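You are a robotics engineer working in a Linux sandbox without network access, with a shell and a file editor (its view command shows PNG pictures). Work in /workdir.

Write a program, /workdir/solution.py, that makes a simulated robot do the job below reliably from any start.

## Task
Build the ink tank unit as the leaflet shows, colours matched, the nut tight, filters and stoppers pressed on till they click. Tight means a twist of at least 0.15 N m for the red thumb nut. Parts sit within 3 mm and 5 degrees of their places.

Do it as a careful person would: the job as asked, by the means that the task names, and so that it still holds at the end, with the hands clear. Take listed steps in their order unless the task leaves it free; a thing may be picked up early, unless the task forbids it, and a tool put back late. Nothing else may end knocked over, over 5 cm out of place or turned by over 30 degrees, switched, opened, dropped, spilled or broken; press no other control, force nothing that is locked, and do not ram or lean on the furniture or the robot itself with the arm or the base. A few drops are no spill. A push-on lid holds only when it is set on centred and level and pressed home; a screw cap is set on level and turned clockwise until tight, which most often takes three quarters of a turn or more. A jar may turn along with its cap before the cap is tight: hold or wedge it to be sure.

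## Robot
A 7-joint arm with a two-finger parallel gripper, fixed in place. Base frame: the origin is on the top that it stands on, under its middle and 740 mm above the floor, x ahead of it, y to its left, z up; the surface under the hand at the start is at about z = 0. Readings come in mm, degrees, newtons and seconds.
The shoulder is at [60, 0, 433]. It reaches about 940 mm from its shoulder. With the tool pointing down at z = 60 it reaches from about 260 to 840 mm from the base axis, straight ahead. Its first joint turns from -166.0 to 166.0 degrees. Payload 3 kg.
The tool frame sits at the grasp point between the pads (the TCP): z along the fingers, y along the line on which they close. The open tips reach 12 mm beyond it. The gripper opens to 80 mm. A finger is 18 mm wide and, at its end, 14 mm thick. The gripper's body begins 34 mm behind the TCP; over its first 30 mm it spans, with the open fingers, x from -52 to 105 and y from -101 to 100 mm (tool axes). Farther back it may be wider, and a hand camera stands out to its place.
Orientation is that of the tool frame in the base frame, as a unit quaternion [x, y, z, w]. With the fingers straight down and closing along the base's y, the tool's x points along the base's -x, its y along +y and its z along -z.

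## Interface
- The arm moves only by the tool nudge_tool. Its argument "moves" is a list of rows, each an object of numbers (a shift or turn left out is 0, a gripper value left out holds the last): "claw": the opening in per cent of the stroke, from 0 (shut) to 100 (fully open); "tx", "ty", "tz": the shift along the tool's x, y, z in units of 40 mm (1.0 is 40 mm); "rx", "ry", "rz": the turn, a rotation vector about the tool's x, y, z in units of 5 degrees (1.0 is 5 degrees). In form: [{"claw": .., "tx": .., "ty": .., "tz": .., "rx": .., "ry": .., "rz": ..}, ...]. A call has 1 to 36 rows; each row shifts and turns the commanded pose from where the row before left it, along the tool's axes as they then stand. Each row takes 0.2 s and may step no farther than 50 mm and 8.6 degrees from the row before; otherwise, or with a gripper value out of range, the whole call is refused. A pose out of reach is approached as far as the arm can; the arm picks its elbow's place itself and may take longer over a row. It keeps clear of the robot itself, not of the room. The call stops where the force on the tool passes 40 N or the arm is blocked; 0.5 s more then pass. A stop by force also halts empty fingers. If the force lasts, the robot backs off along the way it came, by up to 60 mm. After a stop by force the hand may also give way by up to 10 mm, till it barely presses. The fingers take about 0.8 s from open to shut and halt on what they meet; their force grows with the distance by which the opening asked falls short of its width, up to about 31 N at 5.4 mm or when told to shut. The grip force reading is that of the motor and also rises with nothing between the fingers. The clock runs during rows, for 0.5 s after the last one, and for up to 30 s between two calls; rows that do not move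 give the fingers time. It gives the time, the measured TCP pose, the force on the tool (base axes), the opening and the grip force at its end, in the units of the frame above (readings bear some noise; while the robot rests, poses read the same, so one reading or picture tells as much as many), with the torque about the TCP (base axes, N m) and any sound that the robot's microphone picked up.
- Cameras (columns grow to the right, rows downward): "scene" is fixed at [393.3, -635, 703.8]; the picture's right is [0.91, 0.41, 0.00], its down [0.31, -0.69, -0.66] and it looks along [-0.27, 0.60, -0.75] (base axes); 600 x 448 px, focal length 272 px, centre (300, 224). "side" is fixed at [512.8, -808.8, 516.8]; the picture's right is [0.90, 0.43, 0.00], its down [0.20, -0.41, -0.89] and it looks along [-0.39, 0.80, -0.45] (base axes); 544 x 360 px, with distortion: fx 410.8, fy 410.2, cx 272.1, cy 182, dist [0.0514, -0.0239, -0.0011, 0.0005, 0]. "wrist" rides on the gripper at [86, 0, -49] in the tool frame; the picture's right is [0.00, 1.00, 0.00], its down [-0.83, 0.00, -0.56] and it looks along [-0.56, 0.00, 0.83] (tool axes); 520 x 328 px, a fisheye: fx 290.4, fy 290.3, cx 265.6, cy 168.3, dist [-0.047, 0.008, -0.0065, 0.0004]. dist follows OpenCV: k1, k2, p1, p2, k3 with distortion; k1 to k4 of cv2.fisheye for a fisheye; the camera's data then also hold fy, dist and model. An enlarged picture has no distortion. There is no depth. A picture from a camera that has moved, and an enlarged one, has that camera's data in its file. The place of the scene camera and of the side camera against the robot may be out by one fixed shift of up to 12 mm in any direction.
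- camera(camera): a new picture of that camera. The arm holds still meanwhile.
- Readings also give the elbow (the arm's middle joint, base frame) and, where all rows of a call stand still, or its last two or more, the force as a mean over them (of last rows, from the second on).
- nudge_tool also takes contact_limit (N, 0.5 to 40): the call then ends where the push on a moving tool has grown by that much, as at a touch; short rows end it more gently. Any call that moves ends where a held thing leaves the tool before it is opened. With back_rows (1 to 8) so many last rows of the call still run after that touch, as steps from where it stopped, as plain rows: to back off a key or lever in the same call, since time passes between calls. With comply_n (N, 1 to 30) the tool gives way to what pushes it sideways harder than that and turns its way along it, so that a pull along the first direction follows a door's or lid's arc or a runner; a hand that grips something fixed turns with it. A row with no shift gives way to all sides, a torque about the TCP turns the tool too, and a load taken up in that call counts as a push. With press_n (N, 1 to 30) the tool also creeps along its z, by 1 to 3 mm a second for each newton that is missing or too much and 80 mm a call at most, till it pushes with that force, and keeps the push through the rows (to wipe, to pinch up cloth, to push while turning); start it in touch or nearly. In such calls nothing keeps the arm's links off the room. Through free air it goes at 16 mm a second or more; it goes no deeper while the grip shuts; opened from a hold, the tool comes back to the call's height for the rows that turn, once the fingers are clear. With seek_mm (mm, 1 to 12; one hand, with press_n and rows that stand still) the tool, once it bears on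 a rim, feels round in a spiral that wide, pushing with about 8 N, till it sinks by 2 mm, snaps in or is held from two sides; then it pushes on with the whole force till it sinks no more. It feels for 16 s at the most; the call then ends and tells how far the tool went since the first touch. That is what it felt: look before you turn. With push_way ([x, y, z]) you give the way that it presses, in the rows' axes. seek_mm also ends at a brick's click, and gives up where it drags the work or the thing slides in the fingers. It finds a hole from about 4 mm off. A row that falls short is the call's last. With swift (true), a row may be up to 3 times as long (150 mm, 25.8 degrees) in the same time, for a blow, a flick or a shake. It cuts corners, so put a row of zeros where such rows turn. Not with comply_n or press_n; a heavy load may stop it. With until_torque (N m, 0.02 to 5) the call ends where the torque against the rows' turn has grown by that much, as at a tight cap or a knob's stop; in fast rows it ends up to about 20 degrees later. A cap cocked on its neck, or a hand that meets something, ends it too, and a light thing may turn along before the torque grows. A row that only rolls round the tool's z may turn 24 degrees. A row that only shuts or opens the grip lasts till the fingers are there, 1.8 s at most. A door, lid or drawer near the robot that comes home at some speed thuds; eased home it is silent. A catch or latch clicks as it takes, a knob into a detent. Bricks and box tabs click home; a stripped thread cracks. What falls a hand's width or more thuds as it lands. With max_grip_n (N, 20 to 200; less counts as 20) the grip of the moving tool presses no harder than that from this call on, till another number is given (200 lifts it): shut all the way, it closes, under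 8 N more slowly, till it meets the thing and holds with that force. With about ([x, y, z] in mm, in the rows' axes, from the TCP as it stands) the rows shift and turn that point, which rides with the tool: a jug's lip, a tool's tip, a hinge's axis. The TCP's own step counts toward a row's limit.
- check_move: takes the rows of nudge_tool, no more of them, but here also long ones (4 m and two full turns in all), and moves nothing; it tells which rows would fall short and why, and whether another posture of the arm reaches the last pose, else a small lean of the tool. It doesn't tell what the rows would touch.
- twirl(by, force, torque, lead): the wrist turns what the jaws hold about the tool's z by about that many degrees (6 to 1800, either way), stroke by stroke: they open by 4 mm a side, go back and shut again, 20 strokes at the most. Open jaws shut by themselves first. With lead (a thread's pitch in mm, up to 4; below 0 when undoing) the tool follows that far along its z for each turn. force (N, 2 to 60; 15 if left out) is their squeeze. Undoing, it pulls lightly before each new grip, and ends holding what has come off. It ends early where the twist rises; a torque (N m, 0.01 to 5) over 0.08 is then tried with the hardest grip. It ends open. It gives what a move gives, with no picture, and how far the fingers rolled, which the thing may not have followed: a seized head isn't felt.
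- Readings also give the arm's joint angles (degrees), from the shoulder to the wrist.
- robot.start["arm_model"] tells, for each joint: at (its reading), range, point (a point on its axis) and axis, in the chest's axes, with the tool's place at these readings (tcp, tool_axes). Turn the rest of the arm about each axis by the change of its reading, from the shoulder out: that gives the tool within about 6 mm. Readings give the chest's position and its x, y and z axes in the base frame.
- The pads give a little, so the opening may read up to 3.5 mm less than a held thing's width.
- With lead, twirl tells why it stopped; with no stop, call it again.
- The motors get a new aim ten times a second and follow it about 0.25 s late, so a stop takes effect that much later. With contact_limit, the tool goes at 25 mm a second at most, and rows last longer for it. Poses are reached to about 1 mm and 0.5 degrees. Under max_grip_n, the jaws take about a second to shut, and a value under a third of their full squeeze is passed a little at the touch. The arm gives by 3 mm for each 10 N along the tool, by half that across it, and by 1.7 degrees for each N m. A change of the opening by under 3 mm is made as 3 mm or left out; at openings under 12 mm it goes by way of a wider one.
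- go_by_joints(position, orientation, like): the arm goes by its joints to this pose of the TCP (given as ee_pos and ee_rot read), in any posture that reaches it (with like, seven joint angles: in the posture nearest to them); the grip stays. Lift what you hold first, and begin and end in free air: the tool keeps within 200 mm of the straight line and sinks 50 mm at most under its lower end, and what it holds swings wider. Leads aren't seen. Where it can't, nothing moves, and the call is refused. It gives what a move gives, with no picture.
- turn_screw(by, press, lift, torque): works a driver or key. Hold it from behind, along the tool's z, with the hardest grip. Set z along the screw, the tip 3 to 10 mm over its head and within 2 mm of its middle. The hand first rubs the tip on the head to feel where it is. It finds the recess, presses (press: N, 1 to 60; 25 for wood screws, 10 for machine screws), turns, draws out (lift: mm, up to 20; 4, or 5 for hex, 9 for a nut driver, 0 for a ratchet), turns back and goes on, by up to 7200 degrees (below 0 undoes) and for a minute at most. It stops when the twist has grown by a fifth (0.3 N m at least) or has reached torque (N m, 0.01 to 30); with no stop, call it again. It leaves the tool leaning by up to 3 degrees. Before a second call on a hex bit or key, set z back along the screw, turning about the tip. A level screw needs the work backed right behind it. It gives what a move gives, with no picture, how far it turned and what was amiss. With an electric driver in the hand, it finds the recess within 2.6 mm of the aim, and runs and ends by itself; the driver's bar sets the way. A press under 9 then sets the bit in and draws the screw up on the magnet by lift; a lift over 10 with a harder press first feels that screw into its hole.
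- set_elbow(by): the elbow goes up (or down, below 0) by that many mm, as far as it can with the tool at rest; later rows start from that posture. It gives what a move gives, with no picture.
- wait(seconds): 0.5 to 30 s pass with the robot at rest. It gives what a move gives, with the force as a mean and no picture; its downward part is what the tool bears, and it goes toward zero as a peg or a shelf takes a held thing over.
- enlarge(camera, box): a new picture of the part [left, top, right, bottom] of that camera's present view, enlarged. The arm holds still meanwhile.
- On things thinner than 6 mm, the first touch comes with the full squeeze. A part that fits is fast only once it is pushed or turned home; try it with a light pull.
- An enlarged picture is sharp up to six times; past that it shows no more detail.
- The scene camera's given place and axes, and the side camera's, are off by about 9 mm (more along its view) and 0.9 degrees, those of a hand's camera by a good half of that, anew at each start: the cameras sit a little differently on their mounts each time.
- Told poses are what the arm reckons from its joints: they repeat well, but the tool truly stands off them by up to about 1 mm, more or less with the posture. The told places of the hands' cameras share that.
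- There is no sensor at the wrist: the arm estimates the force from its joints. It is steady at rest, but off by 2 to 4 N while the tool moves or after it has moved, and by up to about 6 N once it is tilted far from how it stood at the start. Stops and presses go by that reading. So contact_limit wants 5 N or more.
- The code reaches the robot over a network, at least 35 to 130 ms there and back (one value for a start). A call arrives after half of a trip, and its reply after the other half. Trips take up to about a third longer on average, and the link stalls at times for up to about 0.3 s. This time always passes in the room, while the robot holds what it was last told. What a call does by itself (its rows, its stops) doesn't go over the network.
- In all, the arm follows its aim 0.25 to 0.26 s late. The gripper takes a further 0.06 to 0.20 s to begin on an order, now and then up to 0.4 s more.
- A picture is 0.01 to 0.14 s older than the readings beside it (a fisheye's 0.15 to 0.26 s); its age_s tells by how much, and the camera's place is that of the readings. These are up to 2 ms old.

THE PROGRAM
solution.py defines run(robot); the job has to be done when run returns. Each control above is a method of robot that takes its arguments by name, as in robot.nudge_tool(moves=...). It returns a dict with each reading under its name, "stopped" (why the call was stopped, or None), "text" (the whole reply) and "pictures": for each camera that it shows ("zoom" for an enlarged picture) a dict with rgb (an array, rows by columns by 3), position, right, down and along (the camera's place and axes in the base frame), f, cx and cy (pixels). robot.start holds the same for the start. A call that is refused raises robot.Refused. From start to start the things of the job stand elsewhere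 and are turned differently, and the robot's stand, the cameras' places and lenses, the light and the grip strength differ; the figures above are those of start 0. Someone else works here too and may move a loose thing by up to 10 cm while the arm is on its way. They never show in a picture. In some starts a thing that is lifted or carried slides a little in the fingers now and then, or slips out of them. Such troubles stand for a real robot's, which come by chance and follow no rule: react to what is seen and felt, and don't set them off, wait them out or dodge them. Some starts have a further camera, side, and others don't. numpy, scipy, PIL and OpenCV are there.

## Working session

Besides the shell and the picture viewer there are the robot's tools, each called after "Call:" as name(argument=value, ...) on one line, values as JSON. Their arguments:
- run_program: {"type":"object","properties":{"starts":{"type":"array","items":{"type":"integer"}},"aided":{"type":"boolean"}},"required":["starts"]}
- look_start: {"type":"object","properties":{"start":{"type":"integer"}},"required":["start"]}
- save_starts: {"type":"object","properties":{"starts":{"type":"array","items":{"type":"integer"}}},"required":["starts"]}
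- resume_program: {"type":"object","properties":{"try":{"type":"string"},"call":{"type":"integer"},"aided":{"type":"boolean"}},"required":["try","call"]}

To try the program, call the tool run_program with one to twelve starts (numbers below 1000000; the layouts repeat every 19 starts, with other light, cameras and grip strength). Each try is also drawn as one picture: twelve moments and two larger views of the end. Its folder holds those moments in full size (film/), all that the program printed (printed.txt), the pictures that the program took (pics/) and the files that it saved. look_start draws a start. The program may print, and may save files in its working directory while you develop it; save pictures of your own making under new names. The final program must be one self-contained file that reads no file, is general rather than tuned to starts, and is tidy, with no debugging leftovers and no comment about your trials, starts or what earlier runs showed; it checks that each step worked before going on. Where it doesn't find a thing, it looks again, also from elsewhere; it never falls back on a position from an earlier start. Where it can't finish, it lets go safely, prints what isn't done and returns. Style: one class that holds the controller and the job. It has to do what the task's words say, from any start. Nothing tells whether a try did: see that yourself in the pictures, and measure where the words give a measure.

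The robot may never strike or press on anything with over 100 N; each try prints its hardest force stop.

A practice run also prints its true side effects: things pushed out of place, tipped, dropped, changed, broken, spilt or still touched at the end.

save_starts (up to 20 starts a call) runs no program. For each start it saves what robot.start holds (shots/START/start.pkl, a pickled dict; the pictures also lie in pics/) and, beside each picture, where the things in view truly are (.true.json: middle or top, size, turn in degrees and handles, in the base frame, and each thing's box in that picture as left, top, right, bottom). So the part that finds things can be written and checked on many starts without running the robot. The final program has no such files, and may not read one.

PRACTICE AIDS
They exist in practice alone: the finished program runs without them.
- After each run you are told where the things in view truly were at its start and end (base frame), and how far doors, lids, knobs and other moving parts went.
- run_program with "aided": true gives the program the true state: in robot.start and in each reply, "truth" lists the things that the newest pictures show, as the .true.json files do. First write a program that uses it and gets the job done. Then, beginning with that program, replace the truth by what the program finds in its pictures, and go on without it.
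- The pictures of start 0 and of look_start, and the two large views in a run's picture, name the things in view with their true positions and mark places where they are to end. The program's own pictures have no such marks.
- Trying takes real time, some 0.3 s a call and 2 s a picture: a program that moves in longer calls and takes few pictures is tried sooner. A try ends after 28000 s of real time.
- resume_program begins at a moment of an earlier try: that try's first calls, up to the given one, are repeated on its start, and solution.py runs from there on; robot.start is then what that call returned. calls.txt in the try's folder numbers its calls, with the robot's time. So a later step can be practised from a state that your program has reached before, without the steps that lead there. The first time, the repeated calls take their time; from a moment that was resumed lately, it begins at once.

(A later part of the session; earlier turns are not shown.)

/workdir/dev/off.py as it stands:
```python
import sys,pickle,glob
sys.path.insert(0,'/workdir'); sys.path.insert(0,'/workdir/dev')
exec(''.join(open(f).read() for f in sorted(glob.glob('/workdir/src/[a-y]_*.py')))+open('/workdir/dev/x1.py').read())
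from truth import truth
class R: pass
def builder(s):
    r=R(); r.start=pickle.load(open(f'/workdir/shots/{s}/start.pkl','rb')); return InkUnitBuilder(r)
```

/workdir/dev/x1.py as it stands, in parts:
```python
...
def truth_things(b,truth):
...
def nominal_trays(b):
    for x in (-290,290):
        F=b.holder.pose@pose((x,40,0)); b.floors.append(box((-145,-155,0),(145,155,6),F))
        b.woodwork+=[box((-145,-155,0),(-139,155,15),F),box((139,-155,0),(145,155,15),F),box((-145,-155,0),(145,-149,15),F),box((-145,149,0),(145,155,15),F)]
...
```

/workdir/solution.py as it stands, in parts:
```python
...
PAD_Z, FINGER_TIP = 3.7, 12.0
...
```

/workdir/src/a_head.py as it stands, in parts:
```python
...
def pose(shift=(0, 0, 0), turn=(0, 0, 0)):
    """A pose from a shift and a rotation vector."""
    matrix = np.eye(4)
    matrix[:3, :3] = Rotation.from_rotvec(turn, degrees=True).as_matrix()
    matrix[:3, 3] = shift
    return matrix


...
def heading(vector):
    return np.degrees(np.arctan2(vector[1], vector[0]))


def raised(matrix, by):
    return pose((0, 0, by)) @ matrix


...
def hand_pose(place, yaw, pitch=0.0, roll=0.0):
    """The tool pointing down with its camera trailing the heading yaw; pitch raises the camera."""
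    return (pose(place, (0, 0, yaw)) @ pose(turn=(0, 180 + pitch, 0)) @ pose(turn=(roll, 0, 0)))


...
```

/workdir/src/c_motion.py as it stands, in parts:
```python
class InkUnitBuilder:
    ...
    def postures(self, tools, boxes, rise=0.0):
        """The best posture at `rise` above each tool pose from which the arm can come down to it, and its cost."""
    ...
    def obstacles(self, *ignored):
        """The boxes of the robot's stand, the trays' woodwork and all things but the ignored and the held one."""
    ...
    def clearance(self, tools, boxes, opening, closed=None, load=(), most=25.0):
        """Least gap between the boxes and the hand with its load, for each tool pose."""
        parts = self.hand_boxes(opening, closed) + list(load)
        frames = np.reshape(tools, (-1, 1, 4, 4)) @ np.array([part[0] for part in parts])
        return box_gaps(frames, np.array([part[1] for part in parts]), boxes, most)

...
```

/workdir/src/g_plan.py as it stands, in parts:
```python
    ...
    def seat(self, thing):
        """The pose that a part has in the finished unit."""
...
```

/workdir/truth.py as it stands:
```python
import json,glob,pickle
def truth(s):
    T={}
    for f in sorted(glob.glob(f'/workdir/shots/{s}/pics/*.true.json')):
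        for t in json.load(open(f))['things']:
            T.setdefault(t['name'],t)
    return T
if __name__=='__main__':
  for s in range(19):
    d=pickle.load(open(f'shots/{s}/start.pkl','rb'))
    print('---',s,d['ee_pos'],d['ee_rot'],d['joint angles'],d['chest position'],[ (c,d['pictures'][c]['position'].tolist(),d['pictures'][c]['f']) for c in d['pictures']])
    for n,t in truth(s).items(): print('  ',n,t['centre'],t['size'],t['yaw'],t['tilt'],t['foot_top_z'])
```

```bash
cd /workdir && cat > /tmp/t.py <<'EOF'
exec(open('/workdir/dev/off.py').read())
np.set_printoptions(precision=1,suppress=True,linewidth=250)
for s in (0,3):
  b=builder(s); truth_things(b,list(truth(s).values())); nominal_trays(b)
  for k in ('tank','bar','nut','filter'):
    for t in b.things.values():
        if t.kind==k: t.pose=b.seat(t); t.doubt=0
  for col in ('yellow','magenta'):
    t=b.things[col+' stopper']; S=b.seat(t); yaws=np.arange(-180,180,10)
    print(s,col); print('      ',' '.join('%4d'%y for y in yaws))
    for p,h in ((44,17),(44,19),(50,17),(50,19)):
        T=hand_pose((0,0,0),0,p); T[:3,3]=np.array([h,0,8])-PAD_Z*T[:3,2]; T[2,3]=12*np.cos(np.radians(p))+8.7*np.sin(np.radians(p))+.8
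        G=np.linalg.inv(pose((0,0,8),(0,90,0)))@T
        tools=np.array([raised(S@pose(turn=(0,0,y-heading(-G[:3,0])))@G,3.5) for y in yaws])
        g=np.min([b.clearance(raised(tools,z),b.obstacles(t),19.5,16) for z in (0,4,10,20)],0); q,c=b.postures(tools,b.obstacles(t),32)
        print(p,h,'g',' '.join('%4.1f'%x if x>-9 else '   -' for x in g)); print('      c',' '.join('%4.0f'%x for x in c))
EOF
python3 /tmp/t.py
```

```text
0 yellow
       -180 -170 -160 -150 -140 -130 -120 -110 -100  -90  -80  -70  -60  -50  -40  -30  -20  -10    0   10   20   30   40   50   60   70   80   90  100  110  120  130  140  150  160  170
44 17 g -0.0 -0.8 -2.5 -3.4 -2.7 -1.0 -0.6 -0.9 -3.1 -3.4 -5.7 -4.2 -3.1 -0.9 -2.7    -    -    -    -    - -4.8    -    -    -    -    -    -    -    -    -    -    -    -    -    - -0.2
      c    8    9    4    3    3    3    2    2    2    2    2    2    2    2    3    3    3    5    7    9    6    6    6    8    9  inf  inf  inf  inf  inf  inf    9    8    8    7    6
44 19 g  0.1 -0.8 -2.5 -2.4 -1.1 -1.0 -0.6 -0.9 -1.8 -3.4 -5.0 -3.4 -1.1  0.6 -1.1    -    -    -    -    - -3.8    -    -    -    -    -    -    -    -    -    -    -    -    -    -  0.2
      c    9  inf    4    3    3    3    2    2    2    2    2    2    2    2    3    3    3    5    7    9    6    6    6    8    9  inf  inf  inf  inf  inf  inf    9    8    8    7    6
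50 17 g  0.0 -0.8 -2.5 -3.3 -1.6 -1.0 -0.6 -0.9 -1.8 -3.4 -5.6 -3.9 -1.7  0.0 -1.6 -7.6    -    -    -    - -4.4    -    -    -    -    -    -    -    -    -    -    -    -    -    - -0.3
      c    6    9  inf    5    4    3    3    3    3    3    3    3    3    3    3    4    6    7    9    6    5    5    6    8   11  inf  inf  inf  inf  inf  inf   11    9    8    7    6
50 19 g  0.1 -0.8 -2.4 -2.5 -0.6 -1.0 -0.6 -0.9 -1.8 -3.4 -4.5 -2.7 -0.1  1.8  0.1 -7.3    -    -    -    - -3.2    -    -    -    -    -    -    -    -    -    -    -    -    -    -  0.1
      c    6    9  inf    5    4    3    3    3    3    3    3    3    3    3    3    4    6    7    9    7    6    5    6    8   11  inf  inf  inf  inf  inf  inf   12    9    9    7    6
0 magenta
       -180 -170 -160 -150 -140 -130 -120 -110 -100  -90  -80  -70  -60  -50  -40  -30  -20  -10    0   10   20   30   40   50   60   70   80   90  100  110  120  130  140  150  160  170
44 17 g    -    -    -    - -2.7 -0.9 -3.1 -4.2 -5.7 -3.4 -3.1 -0.9 -0.6 -1.0 -2.7 -3.4 -2.5 -0.8 -0.0 -0.2 -0.0 -0.0 -0.0    -    -    -    -    -    -    -    -    -    -    -    -    -
      c    6    7    6    4    4    3    3    2    2    2    2    2    2    2    2    2    3    3    3    5  inf    8    6    5    7    8    9  inf  inf  inf  inf  inf   11    9    8  inf
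44 19 g    -    -    -    - -1.1  0.6 -1.1 -3.4 -5.0 -3.4 -1.8 -0.9 -0.6 -1.0 -1.1 -2.4 -2.5 -0.8  0.1  0.2  1.9  2.0  0.5    -    -    -    -    -    -    -    -    -    -    -    -    -
      c    6    7    6    5    4    3    3    2    2    2    2    2    2    2    2    2    3    3    3    5    8    8    6    5    7    8    9  inf  inf  inf  inf  inf   11    9    8   16
50 17 g    -    -    - -7.6 -1.6  0.0 -1.7 -3.9 -5.6 -3.4 -1.8 -0.9 -0.6 -1.0 -1.6 -3.3 -2.5 -0.8  0.0 -0.3  0.0  0.0 -1.8    -    -    -    -    -    -    -    -    -    -    -    -    -
      c    6    6    7    7    5    4    3    3    2    2    2    2    2    2    2    3    3    4    4    7    9    6    5    5    7    9   11  inf  inf  inf  inf  inf  inf   10    9    8
50 19 g    -    -    - -7.3  0.1  1.8 -0.1 -2.7 -4.5 -3.4 -1.8 -0.9 -0.6 -1.0 -0.6 -2.5 -2.4 -0.8  0.1  0.1  1.6  2.0 -1.8    -    -    -    -    -    -    -    -    -    -    -    -    -
      c    6    6    7    8    5    4    3    3    3    2    2    2    2    2    2    3    3    4    4    7    9    6    5    5    7    9   11  inf  inf  inf  inf  inf  inf   11    9    8
3 yellow
       -180 -170 -160 -150 -140 -130 -120 -110 -100  -90  -80  -70  -60  -50  -40  -30  -20  -10    0   10   20   30   40   50   60   70   80   90  100  110  120  130  140  150  160  170
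44 17 g -0.0 -0.8 -2.5 -3.4 -2.7 -1.0 -0.6 -0.9 -3.1 -3.4 -5.7 -4.2 -3.1 -0.9 -2.7    -    -    -    -    - -4.8 -5.3 -3.1    -    -    -    -    -    -    -    -    -    -    -    -    -
      c    7    6    6    5    4    3    3    2    2    2    2    2    2    2    2    2    2    2    3    3    4   16    8    6    5    8    8    9  inf  inf  inf  inf  inf   10    9    8
44 19 g  0.1 -0.8 -2.5 -2.4 -1.1 -1.0 -0.6 -0.9 -1.8 -3.4 -5.0 -3.4 -1.1  0.6 -1.1    -    -    -    -    - -3.8 -4.6 -3.0    -    -    -    -    -    -    -    -    -    -    -    -    -
      c    7    6    6    5    4    3    3    2    2    2    2    2    2    2    2    2    2    3    3    3    4   16    8    6    5    8    8   10  inf  inf  inf  inf  inf   10    9    8
50 17 g  0.0 -0.8 -2.5 -3.3 -1.6 -1.0 -0.6 -0.9 -1.8 -3.4 -5.6 -3.9 -1.7  0.0 -1.6 -7.6    -    -    -    - -4.4 -5.3 -3.0    -    -    -    -    -    -    -    -    -    -    -    -    -
      c    7    6    6    7    4    3    3    3    2    2    2    2    2    2    2    2    3    3    3    4    6    8    6    5    5    7    9   11  inf  inf  inf  inf  inf   14  inf  inf
50 19 g  0.1 -0.8 -2.4 -2.5 -0.6 -1.0 -0.6 -0.9 -1.8 -3.4 -4.5 -2.7 -0.1  1.8  0.1 -7.3    -    -    -    - -3.2 -4.0 -2.9    -    -    -    -    -    -    -    -    -    -    -    -    -
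      c    7    6    6    8    4    3    3    3    2    2    2    2    2    2    2    2    3    3    3    4    6  inf    6    5    5    7    9   11  inf  inf  inf  inf  inf  inf  inf  inf
3 magenta
       -180 -170 -160 -150 -140 -130 -120 -110 -100  -90  -80  -70  -60  -50  -40  -30  -20  -10    0   10   20   30   40   50   60   70   80   90  100  110  120  130  140  150  160  170
44 17 g    -    -    -    - -2.7 -0.9 -3.1 -4.2 -5.7 -3.4 -3.1 -0.9 -0.6 -1.0 -2.7 -3.4 -2.5 -0.8 -0.0 -0.2 -0.0 -0.0 -0.0 -0.0  1.2    -    -    -    -    -    -    -    -    -    -    -
      c    8    6    5    5    4    3    3    2    2    2    2    2    2    2    2    2    2    2    2    2    3    3    4    5    7    5    8    8    9   10  inf  inf  inf  inf  inf  inf
44 19 g    -    -    -    - -1.1  0.6 -1.1 -3.4 -5.0 -3.4 -1.8 -0.9 -0.6 -1.0 -1.1 -2.4 -2.5 -0.8  0.1  0.2  1.9  2.0  2.0  2.0  1.2    -    -    -    -    -    -    -    -    -    -    -
      c    8    6    5    5    4    3    3    2    2    2    2    2    2    2    2    2    2    2    2    2    3    3    4    6    7    5    8    8    9   10  inf  inf  inf  inf  inf  inf
50 17 g    -    -    - -7.6 -1.6  0.0 -1.7 -3.9 -5.6 -3.4 -1.8 -0.9 -0.6 -1.0 -1.6 -3.3 -2.5 -0.8  0.0 -0.3  0.0  0.0  0.0  0.0  1.2    -    -    -    -    -    -    -    -    -    -    -
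      c    7    6    5    5    5    4    3    3    2    2    2    2    2    2    2    2    2    2    2    3    3    4    5    7    6    5    7    8    9   11  inf  inf  inf  inf  inf  inf
50 19 g    -    -    - -7.3  0.1  1.8 -0.1 -2.7 -4.5 -3.4 -1.8 -0.9 -0.6 -1.0 -0.6 -2.5 -2.4 -0.8  0.1  0.1  1.6  2.0  2.0  2.0  1.2    -    -    -    -    -    -    -    -    -    -    -
      c    7    6    5    6    5    4    3    3    2    2    2    2    2    2    2    2    2    2    2    3    3    4    5    8    6    5    7    8    9   11  inf  inf  inf  inf  inf  inf
```

```bash
cd /workdir; ls; ls src dev runs; wc -l src/* dev/*.py; cat mk.sh; cat src/a_head.py
```

```text
__pycache__
dev
mk.sh
pics
runs
shots
solution.py
src
start0
truth.py
dev:
base.py
e1.py
e2.py
e3.py
e4.py
e5.py
e6.py
e7.py
fit0.py
m1.py
m2.py
m3.py
m4.py
m5.py
m6.py
m7.py
mont.py
off.py
p1.py
par.pkl
par2.pkl
x1.py

runs:
002_start4
003_start4
004_start4
005_start4
006_start4
007_start4
008_start4
009_start4
010_start4
011_start4
012_start4
013_start4

src:
a_head.py
c_motion.py
g_plan.py
  158 src/a_head.py
  262 src/c_motion.py
  164 src/g_plan.py
   58 dev/base.py
   18 dev/e1.py
   26 dev/e2.py
   23 dev/e3.py
   23 dev/e4.py
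   41 dev/e5.py
   13 dev/e6.py
   38 dev/e7.py
   78 dev/fit0.py
   24 dev/m1.py
   14 dev/m2.py
   14 dev/m3.py
   30 dev/m4.py
   31 dev/m5.py
   31 dev/m6.py
   14 dev/m7.py
   16 dev/mont.py
    7 dev/off.py
   23 dev/p1.py
   29 dev/x1.py
 1135 total
#!/bin/bash
cd /workdir; cat src/[a-y]_*.py "$@" > solution.py; python3 -m py_compile solution.py
"""Builds the ink tank unit: tanks, clamp bar, thumb nut, air filters, stoppers.

Lengths are in mm, angles in degrees, poses are 4 x 4 matrices in the base frame.
"""
from itertools import product
from types import SimpleNamespace

import cv2
import numpy as np
from scipy.spatial.transform import Rotation

COLOURS = ("cyan", "magenta", "yellow", "black")

# The unit, in the holder's frame: x along the row of bays, y to the back, z up from the table.
BAY_X = dict(zip(COLOURS, (-77.8, -32.0, 32.0, 77.8)))
BAY_HALF, BAY_WALL, BAY_FLOOR, BAY_RIM = (20.5, 25.6), 2.5, 10.0, 32.3
POST_TOP, STUD_TOP, THREAD_PITCH = 80.5, 105.0, 1.0
TANK_HALF, TANK_HEIGHT, TANK_ROUND, PORT_HEIGHT = (20.0, 25.0), 75.0, 2.0, 8.0
PORT_Y = {"stopper": -16.0, "filter": 16.0}
BAR_HALF, BAR_HOLE = (100.0, 6.5, 5.0), 3.7
LEAFLET_WIDTH, LEAFLET_RUN, LEAFLET_TOP, LEAFLET_DEPTH = 420.0, 135.0, 265.0, 193.0
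TRAY_HALF, TRAY_RIM, TRAY_FLOOR, TRAY_TOP = (145.0, 155.0), 6.0, 6.0, 15.0

# Turned parts, from their lower end up: radius, foot, top, chamfer at the foot and at the top.
TURNED = {
    "stopper": ((4.7, 0.0, 6.5, 1.2, 0.0), (8.0, 6.5, 19.5, 0.3, 1.5)),
    "filter": ((6.2, 0.0, 9.0, 0.5, 0.0), (8.5, 9.0, 19.0, 1.0, 1.0), (2.8, 19.0, 25.0, 0.0, 0.3)),
    "nut": ((12.1, 0.0, 15.0, 0.6, 0.6),),
}
MIDDLE = {"stopper": 11.0, "filter": 13.0, "nut": 7.5, "tank": 37.5, "bar": 0.0}

# For each kind of part: the heights along it at which the pads may take it, how far above its seat
# it first meets the unit, and the height above its seat from which it is sighted in.
GRIP_AT = {"stopper": (13, 15, 17, 19), "filter": (14, 16, 18, 20), "nut": (11.3,), "tank": (66, 71), "bar": (1,)}
ENTRY = {"stopper": 6.5, "filter": 8.0, "nut": 10.0, "tank": 22.3, "bar": 20.0}
HOVER = {"stopper": 35.0, "filter": 35.0, "nut": 40.0, "tank": 100.0, "bar": 55.0}

# The hand, in the tool's frame.
PAD_Z, FINGER_TIP = 3.7, 12.0
PITCHES = (-26, -14, 0, 14, 28, 38, 44, 48, 52)
SLACK, RELEASE, APPROACH = 8.0, 5.0, 40.0


class Trouble(Exception):
    """A step did not go as planned."""


def pose(shift=(0, 0, 0), turn=(0, 0, 0)):
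    """A pose from a shift and a rotation vector."""
    matrix = np.eye(4)
    matrix[:3, :3] = Rotation.from_rotvec(turn, degrees=True).as_matrix()
    matrix[:3, 3] = shift
    return matrix


def turn_of(matrix):
    """The rotation vector of a pose or of a stack of poses."""
    return Rotation.from_matrix(matrix[..., :3, :3]).as_rotvec(degrees=True)


def carry(matrix, points):
    """Points given in a pose's frame, in the frame that the pose is given in."""
    return np.asarray(points, float) @ matrix[:3, :3].T + matrix[:3, 3]


def unit(vector):
    vector = np.asarray(vector, float)
    return vector / (np.linalg.norm(vector, axis=-1, keepdims=True) + 1e-12)


def heading(vector):
    return np.degrees(np.arctan2(vector[1], vector[0]))


def raised(matrix, by):
    return pose((0, 0, by)) @ matrix


def spun(matrix, step):
    """The pose turned about its own z by all multiples of the step."""
    return np.array([matrix @ pose(turn=(0, 0, angle)) for angle in range(0, 360, step)])


def hand_pose(place, yaw, pitch=0.0, roll=0.0):
    """The tool pointing down with its camera trailing the heading yaw; pitch raises the camera."""
    return (pose(place, (0, 0, yaw)) @ pose(turn=(0, 180 + pitch, 0)) @ pose(turn=(roll, 0, 0)))


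def turns(axis, angles):
    """Rotation matrices about one axis, for an array of angles."""
    skew, angles = np.cross(np.eye(3), axis), np.radians(angles)[..., None, None]
    return np.eye(3) + np.sin(angles) * skew + (1 - np.cos(angles)) * (skew @ skew)


def turned(matrices, vectors):
    return (matrices @ np.asarray(vectors)[..., None])[..., 0]


def angle_about(axis, start, end):
    """The turn about the axis that takes start towards end."""
    return np.degrees(np.arctan2(np.cross(start, end) @ axis, np.sum(start * end, -1) - (start @ axis) * (end @ axis)))


def two_angles(outer, inner, start, end, branch):
    """The turns about two square axes that take start to end (nan: none); branch is 1 or -1."""
    a, b = (end @ outer)[..., None], (start @ inner)[..., None]
    left = np.sum(start * start, -1, keepdims=True) - a * a - b * b
    between = a * outer + b * inner + branch * np.sqrt(np.where(left < -0.01, np.nan, np.abs(left))) * np.cross(outer, inner)
    return angle_about(outer, between, end), angle_about(inner, start, between)


def box(low, high, frame=None, pad=0.0):
    """A box as its middle's pose and its half sizes."""
    low, high = np.array(low, float), np.array(high, float)
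    middle = pose((low + high) / 2)
    return (middle if frame is None else frame @ middle), np.abs(high - low) / 2 + pad


def drum(radius, foot, top, frame=None, pad=0.0):
    """Four boxes that together make an eight-sided prism round a cylinder."""
    frame = np.eye(4) if frame is None else frame
    radius += pad
    return [box((-radius, -0.414 * radius, foot - pad), (radius, 0.414 * radius, top + pad),
                frame @ pose(turn=(0, 0, angle))) for angle in (0, 45, 90, 135)]


def corners(boxes):
    signs = np.array([(x, y, z) for x in (-1, 1) for y in (-1, 1) for z in (-1, 1)])
    return np.vstack([carry(frame, signs * half) for frame, half in boxes])


def box_gaps(frames, halves, others, most=40.0):
    """Least gap, up to `most`, between each of N sets of moving boxes and the other boxes."""
    gaps = np.full(len(frames), most)
    if not others or not len(frames):
        return gaps
    if len(frames) > 32:
        return np.concatenate([box_gaps(part, halves, others, most) for part in np.array_split(frames, 2)])
    fixed, sizes = np.array([b[0] for b in others]), np.array([b[1] for b in others])
    spans = np.einsum("naij,aj->nai", np.abs(frames[..., :3, :3]), halves) + most
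    extents = np.einsum("bij,bj->bi", np.abs(fixed[:, :3, :3]), sizes)
    middles = frames[..., :3, 3]
    near = np.all((fixed[:, :3, 3] - extents < (middles + spans).max(axis=(0, 1)))
                  & (fixed[:, :3, 3] + extents > (middles - spans).min(axis=(0, 1))), axis=1)
    fixed, sizes, extents = fixed[near], sizes[near], extents[near]
    offset = middles[:, :, None] - fixed[:, :3, 3]
    n, a, b = np.nonzero(np.all(np.abs(offset) < spans[:, :, None] + extents, axis=3))
    offset = np.einsum("pji,pj->pi", fixed[b, :3, :3], offset[n, a, b])
    own = np.einsum("pji,pjk->pki", fixed[b, :3, :3], frames[n, a, :3, :3])
    square = np.broadcast_to(np.eye(3), own.shape)
    crossed = np.cross(square[:, :, None], own[:, None]).reshape(-1, 9, 3)
    axes = unit(np.concatenate([square, own, crossed], axis=1))
    apart = (np.abs(axes @ offset[..., None]) - np.abs(axes) @ sizes[b][..., None]
             - np.abs(axes @ own.transpose(0, 2, 1)) @ halves[a][..., None])[..., 0]
    apart[np.linalg.norm(axes, axis=2) < 0.5] = -np.inf
    np.minimum.at(gaps, n, apart.max(axis=1, initial=-np.inf))
    return gaps
```

```bash
cd /workdir; cat src/c_motion.py
```

```text
class InkUnitBuilder:
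    """The controller (kinematics, planning, moves, sight) and the job."""

    def __init__(self, robot):
        self.robot = robot
        self.things = {}
        self.floors = [box((-3000, -3000, -500), (3000, 3000, 0))]
        self.woodwork = []
        self.held = None
        self.mount = np.eye(4)
        self.note(robot.start)
        self.opening = self.gap
        model = robot.start["arm_model"]
        chest = np.array(robot.start["chest position"], float)
        self.zero, self.limits = np.array(model["at"]), np.array(model["range"])
        self.pivots, self.axes = np.array(model["point"]) + chest, unit(model["axis"])
        self.zero_tool = pose(np.array(model["tcp"]) + chest)
        self.zero_tool[:3, :3] = Rotation.from_matrix(np.array(model["tool_axes"]).T).as_matrix()

    def note(self, reply):
        """Keeps the readings of a reply."""
        self.tool = pose(reply["ee_pos"])
        self.tool[:3, :3] = Rotation.from_quat(reply["ee_rot"]).as_matrix()
        self.joints = np.array(reply["joint angles"], float)
        self.force = np.array(reply["force"], float)
        self.gap = reply["finger_gap"]
        return reply

    # ------------------------------------------------------------------ kinematics

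    def forward(self, joints):
        """Tool poses, joint pivots and joint axes for rows of joint angles."""
        moved = np.tile(np.eye(4), (len(joints), 1, 1))
        pivots, axes = [], []
        for angles, pivot, axis in zip((joints - self.zero).T, self.pivots, self.axes):
            pivots.append(moved[:, :3, :3] @ pivot + moved[:, :3, 3])
            axes.append(moved[:, :3, :3] @ axis)
            step = np.tile(np.eye(4), (len(joints), 1, 1))
            step[:, :3, :3] = turns(axis, angles)
            step[:, :3, 3] = pivot - step[:, :3, :3] @ pivot
            moved = moved @ step
        return moved @ self.zero_tool, np.stack(pivots, 1), np.stack(axes, 1)

    def follow(self, goals, seeds):
        """Joint angles near the seeds for tool poses, and which of the poses they reach."""
        goals = np.array(goals)
        joints = np.array(np.broadcast_to(seeds, (len(goals), 7)), float)
        for _ in range(25):
            tools, pivots, axes = self.forward(joints)
            miss = np.hstack([(goals[:, :3, 3] - tools[:, :3, 3]) / 250,
                              np.radians(turn_of(goals @ np.linalg.inv(tools)))])
            if np.abs(miss).max() < 1e-4:
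                break
            jacobian = np.concatenate([np.cross(axes, tools[:, None, :3, 3] - pivots) / 250, axes], 2)
            normal = jacobian.transpose(0, 2, 1) @ jacobian + 2e-4 * np.eye(6)
            step = np.degrees(jacobian @ np.linalg.solve(normal, miss[..., None]))[..., 0]
            joints += step / np.maximum(1, np.abs(step).max(axis=1, keepdims=True) / 15)
            joints = np.clip(joints, self.limits[:, 0] + 1, self.limits[:, 1] - 1)
        return joints, np.linalg.norm(miss, axis=1) < 0.003

    def solutions(self, goals):
        """For each tool pose a row of postures that reach it, spread over the last joint's range, with costs."""
        shoulder, elbow, wrist, flange = self.pivots[[1, 3, 5, 6]]
        axes, moved = self.axes, (np.array(goals) @ np.linalg.inv(self.zero_tool))[:, None]
        roll = np.arange(self.limits[6, 0] + 8, self.limits[6, 1] - 7, 6.0) - self.zero[6]
        turn = moved[..., :3, :3] @ turns(axes[6], -roll)
        reach = turned(moved[..., :3, :3], flange) + moved[..., :3, 3] + turned(turn, wrist - flange) - shoulder
        fore, upper = wrist - elbow, shoulder - elbow
        cosine = (fore @ fore + upper @ upper - np.sum(reach * reach, -1)) / (2 * np.linalg.norm(fore) * np.linalg.norm(upper))
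        folded = angle_about(axes[3], fore, upper)
        bend = folded - np.sign(folded) * np.degrees(np.arccos(np.where(np.abs(cosine) < 0.99, cosine, np.nan)))
        found = []
        for wrist_branch in (1, -1):
            twist, tilt = two_angles(axes[4], axes[5], -turned(np.swapaxes(turn, -1, -2), reach),
                                     turned(turns(axes[3], -bend), upper) - fore, wrist_branch)
            rest = turn @ turns(axes[5], -tilt) @ turns(axes[4], -twist) @ turns(axes[3], -bend)
            for shoulder_branch in (1, -1):
                pan, lean = two_angles(axes[0], axes[1], axes[2], turned(rest, axes[2]), shoulder_branch)
                swivel = angle_about(axes[2], axes[1], turned(turns(axes[1], -lean) @ turns(axes[0], -pan) @ rest, axes[1]))
                found.append(np.stack([pan, lean, swivel, bend, twist, tilt, roll + 0 * pan], -1))
        middle = self.limits.mean(axis=1)
        joints = (np.concatenate(found, 1) + self.zero - middle + 180) % 360 - 180 + middle
        room = np.minimum(joints - self.limits[:, 0], self.limits[:, 1] - joints)
        costs = (np.sum(12 / np.maximum(room, 1), -1) + (joints[..., 2] / 45) ** 2 + (joints[..., 4] / 90) ** 2
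                 + np.maximum(-joints[..., 1] - 20, 0) / 5)
        return joints, np.where((room.min(axis=-1) > 3.5) & (np.abs(joints[..., 2]) < 85), costs, np.inf)

    def postures(self, tools, boxes, rise=0.0):
        """The best posture at `rise` above each tool pose from which the arm can come down to it, and its cost."""
        low, costs = self.solutions(tools)
        high, high_costs = self.solutions(raised(tools, rise)) if rise else (low, costs)
        costs = np.maximum(costs, high_costs) + np.nan_to_num(np.abs(high - low).max(axis=-1), nan=np.inf) ** 2 / 900
        row, some = np.nonzero(costs < np.minimum(costs.min(axis=1, keepdims=True) + 2.5, 1e3))
        gaps = np.minimum(self.arm_clearance(low[row, some], boxes), self.arm_clearance(high[row, some], boxes))
        total = np.full(costs.shape, np.inf)
        total[row, some] = np.where(gaps > 0, costs[row, some] + 10 / np.maximum(gaps, 1), np.inf)
        return high[np.arange(len(high)), total.argmin(axis=1)], total.min(axis=1)

    # ------------------------------------------------------------------ clearance

    @staticmethod
    def solids(kind, frame, pad=0.0):
        """The boxes that a thing of this kind fills."""
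        if kind in TURNED:
            return [b for radius, foot, top, _, _ in TURNED[kind] for b in drum(radius, foot, top, frame, pad)]
        if kind == "bar":
            return [box(-np.array(BAR_HALF), BAR_HALF, frame, pad)]
        if kind == "tank":
            (x, y), top = TANK_HALF, TANK_HEIGHT + PORT_HEIGHT
            return [box((-x, -y, 0), (x, y, TANK_HEIGHT), frame, pad),
                    box((-3, PORT_Y["filter"] - 3, TANK_HEIGHT), (3, PORT_Y["filter"] + 3, top), frame, pad),
                    *drum(7.5, TANK_HEIGHT, top, frame @ pose((0, PORT_Y["stopper"], 0)), pad)]
        if kind == "holder":
            return [box((-115, -45, 0), (115, 45, BAY_FLOOR), frame, pad),
                    box((-101, -28.5, 0), (101, 28.5, BAY_RIM), frame, pad),
                    box((-5, -5, 0), (5, 5, POST_TOP), frame, pad), box((-3, -3, 0), (3, 3, STUD_TOP), frame, pad)]
        slope = np.degrees(np.arctan2(LEAFLET_TOP, LEAFLET_RUN))
        half, length = LEAFLET_WIDTH / 2, np.hypot(LEAFLET_RUN, LEAFLET_TOP)
        return [box((-half, 0, -110), (half, length, 0), frame @ pose(turn=(slope, 0, 0)), pad + 10),
                box((-2000, LEAFLET_DEPTH - 20, -100), (2000, 1000, 2000), frame)]

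    def obstacles(self, *ignored):
        """The boxes of the robot's stand, the trays' woodwork and all things but the ignored and the held one."""
        boxes = [box((-212, -142, 62), (147, 217, 102)), box((-100, -95, 100), (100, 95, 125)),
                 box((-220, 120, 100), (-120, 220, 1500)), *drum(125, 0, 62),
                 *drum(72, 100, 300, pose(self.pivots[0] * (1, 1, 0))),
                 *drum(95, 300, 490, pose(self.pivots[0] * (1, 1, 0))), *self.woodwork]
        for thing in self.things.values():
            if thing.pose is not None and thing is not self.held and all(thing is not i for i in ignored):
                boxes += self.solids(thing.kind, thing.pose, thing.doubt)
        return boxes

    def floor_at(self, place):
        """The height of the table or the tray under a place."""
        return max(frame[2, 3] + half[2] for frame, half in self.floors
                   if np.all(np.abs(carry(np.linalg.inv(frame), (*place[:2], 0))[:2]) < half[:2]))

    @staticmethod
    def hand_boxes(opening, closed=None):
        """The hand's boxes, with a margin on all but the fingers, which may sweep to `closed`."""
        inner, outer = (opening if closed is None else closed) / 2, opening / 2
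        boxes = [box((-19, -101, -60), (19, 101, -34), pad=2), box((-26, -101, -80), (26, 101, -48), pad=2),
                 box((-32, -104, -140), (32, 104, -66), pad=3), box((-52, -18, -76), (-20, 18, -42), pad=2),
                 box((-17, -16, -26), (17, 16, 1), pose((86, 0, -49), (0, -34, 0)), 4),
                 box((20, -8, -100), (90, 8, -66), pad=3), box((-48, -48, -262), (48, 48, -100), pad=6)]
        for side in (1, -1):
            boxes += [box((-8.7, side * inner, -6), (8.7, side * (outer + 13.6), FINGER_TIP)),
                      box((-9.5, side * (inner + 6), -14), (9.5, side * (outer + 19), -6)),
                      box((-10.5, side * (inner + 6), -34), (10.5, side * (outer + 26), -14))]
        return boxes

    def clearance(self, tools, boxes, opening, closed=None, load=(), most=25.0):
        """Least gap between the boxes and the hand with its load, for each tool pose."""
        parts = self.hand_boxes(opening, closed) + list(load)
        frames = np.reshape(tools, (-1, 1, 4, 4)) @ np.array([part[0] for part in parts])
        return box_gaps(frames, np.array([part[1] for part in parts]), boxes, most)

    def arm_clearance(self, joints, boxes):
        """Least gap between the boxes and the forearm, which bulges to one side at the wrist, for each posture."""
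        _, pivots, axes = self.forward(joints)
        frames = np.tile(np.eye(4), (len(joints), 1, 1, 1))
        frames[:, 0, :3, :3] = np.stack([np.cross(axes[:, 5], axes[:, 4]), axes[:, 5], axes[:, 4]], 2)
        frames[:, 0, :3, 3] = pivots[:, 5] + 38 * axes[:, 5] - 75 * axes[:, 4]
        return box_gaps(frames, np.array([(52.0, 94.0, 126.0)]), boxes + self.floors, 25.0)

    def load(self):
        """The held thing's boxes in the tool's frame."""
        return self.solids(self.held.kind, self.held.grip, 1.0) if self.held else []

    # ------------------------------------------------------------------ moves

    def rows(self, goal, step=30.0, turn=6.0, start=None):
        """Rows that lead straight to the goal."""
        change = np.linalg.inv(self.tool if start is None else start) @ goal
        shift, twist = change[:3, 3], turn_of(change)
        count = int(np.ceil(max(np.linalg.norm(shift) / step, np.linalg.norm(twist) / turn, 1e-6)))
        rows = []
        for done in range(count):
            local = pose(turn=twist * done / count)[:3, :3].T @ shift
            values = np.concatenate([local / 40, twist / 5]) / count
            rows.append(dict(zip(("tx", "ty", "tz", "rx", "ry", "rz"), values.tolist())))
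        return rows

    def nudge(self, rows, **options):
        for first in range(0, len(rows), 36):
            reply = self.note(self.robot.nudge_tool(moves=rows[first:first + 36], **options))
            if reply["stopped"]:
                break
        return reply

    def line(self, goal, step=30.0, **options):
        return self.nudge(self.rows(goal, step), **options)

    def rest(self, seconds=0.5):
        return self.note(self.robot.wait(seconds=seconds))

    def set_opening(self, opening, **options):
        self.opening = opening
        return self.nudge([{"claw": float(np.clip(opening / 0.8, 0, 100))}], **options)

    def path_gaps(self, stations, boxes):
        """Gaps along straight joint moves through the stations."""
        path = []
        for first, second in zip(stations, stations[1:]):
            ends = self.forward(np.array([first, second]))[0][:, :3, 3]
            count = 3 + int(np.abs(second - first).max() / 6 + np.linalg.norm(ends[1] - ends[0]) / 20)
            path.append(np.linspace(first, second, count))
        path = np.vstack(path)
        return np.minimum(self.clearance(self.forward(path)[0], boxes, self.gap, load=self.load()),
                          self.arm_clearance(path, boxes))

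    def route(self, joints):
        """Stations of a clear way by the joints from here to there, or None."""
        boxes = self.obstacles() + self.floors
        ends = np.array([self.joints, joints])
        tools = self.forward(ends)[0]
        ways = [[]]
        for height in (150, 200, 260, 330, 400):
            lifts = [raised(tool, max(0.0, height - tool[2, 3])) for tool in tools]
            above, room = self.inverse(lifts, ends)
            for side in (0, 1):
                if room[side] < 1:
                    lifts[side][:2, 3] = self.pivots[0, :2] + 450 * unit(lifts[side][:2, 3] - self.pivots[0, :2])
                    above[side] = self.inverse([lifts[side]], ends[side])[0][0]
            between = np.array([0, -10, 0, 145, 0, 45, 0]) + above.mean(axis=0) * (1, 0, 0, 0, 0, 0, 1)
            between[0] += above[:, 2].mean()
            ways += [[above[0]], [above[1]], list(above), [above[0], between, above[1]]]
        best, best_gap = None, 0.0
        for way in ways:
            stations = [ends[0], *way, ends[1]]
            gaps = self.path_gaps(stations, boxes)
            count = np.arange(len(gaps))
            wanted = np.minimum(np.minimum(gaps[0] - 1 + 2 * count, gaps[-1] - 1 + 2 * count[::-1]), 25)
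            if np.all(gaps >= wanted):
                return stations
            least = np.min(gaps - np.minimum(wanted, min(gaps[0], gaps[-1], 9) - 1.5))
            if least > best_gap:
                best, best_gap = stations, least
        return best

    def travel(self, joints):
        """Goes by the joints to a posture, round all known things. Tells whether it got there."""
        stations = self.route(joints)
        if stations is None:
            return False
        for first, second in zip(stations, stations[1:]):
            if np.abs(second - first).max() < 0.5:
                continue
            hops = 1 + int(np.abs(second - first)[:6].max() / 60)
            for like in np.linspace(first, second, hops + 1)[1:]:
                goal = self.forward(like[None])[0][0]
                try:
                    reply = self.note(self.robot.go_by_joints(
                        position=goal[:3, 3].tolist(), like=like.tolist(),
                        orientation=Rotation.from_matrix(goal[:3, :3]).as_quat().tolist()))
                except self.robot.Refused as refusal:
                    print("refused", refusal)
                    return False
                if reply["stopped"]:
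                    return False
        return True
```

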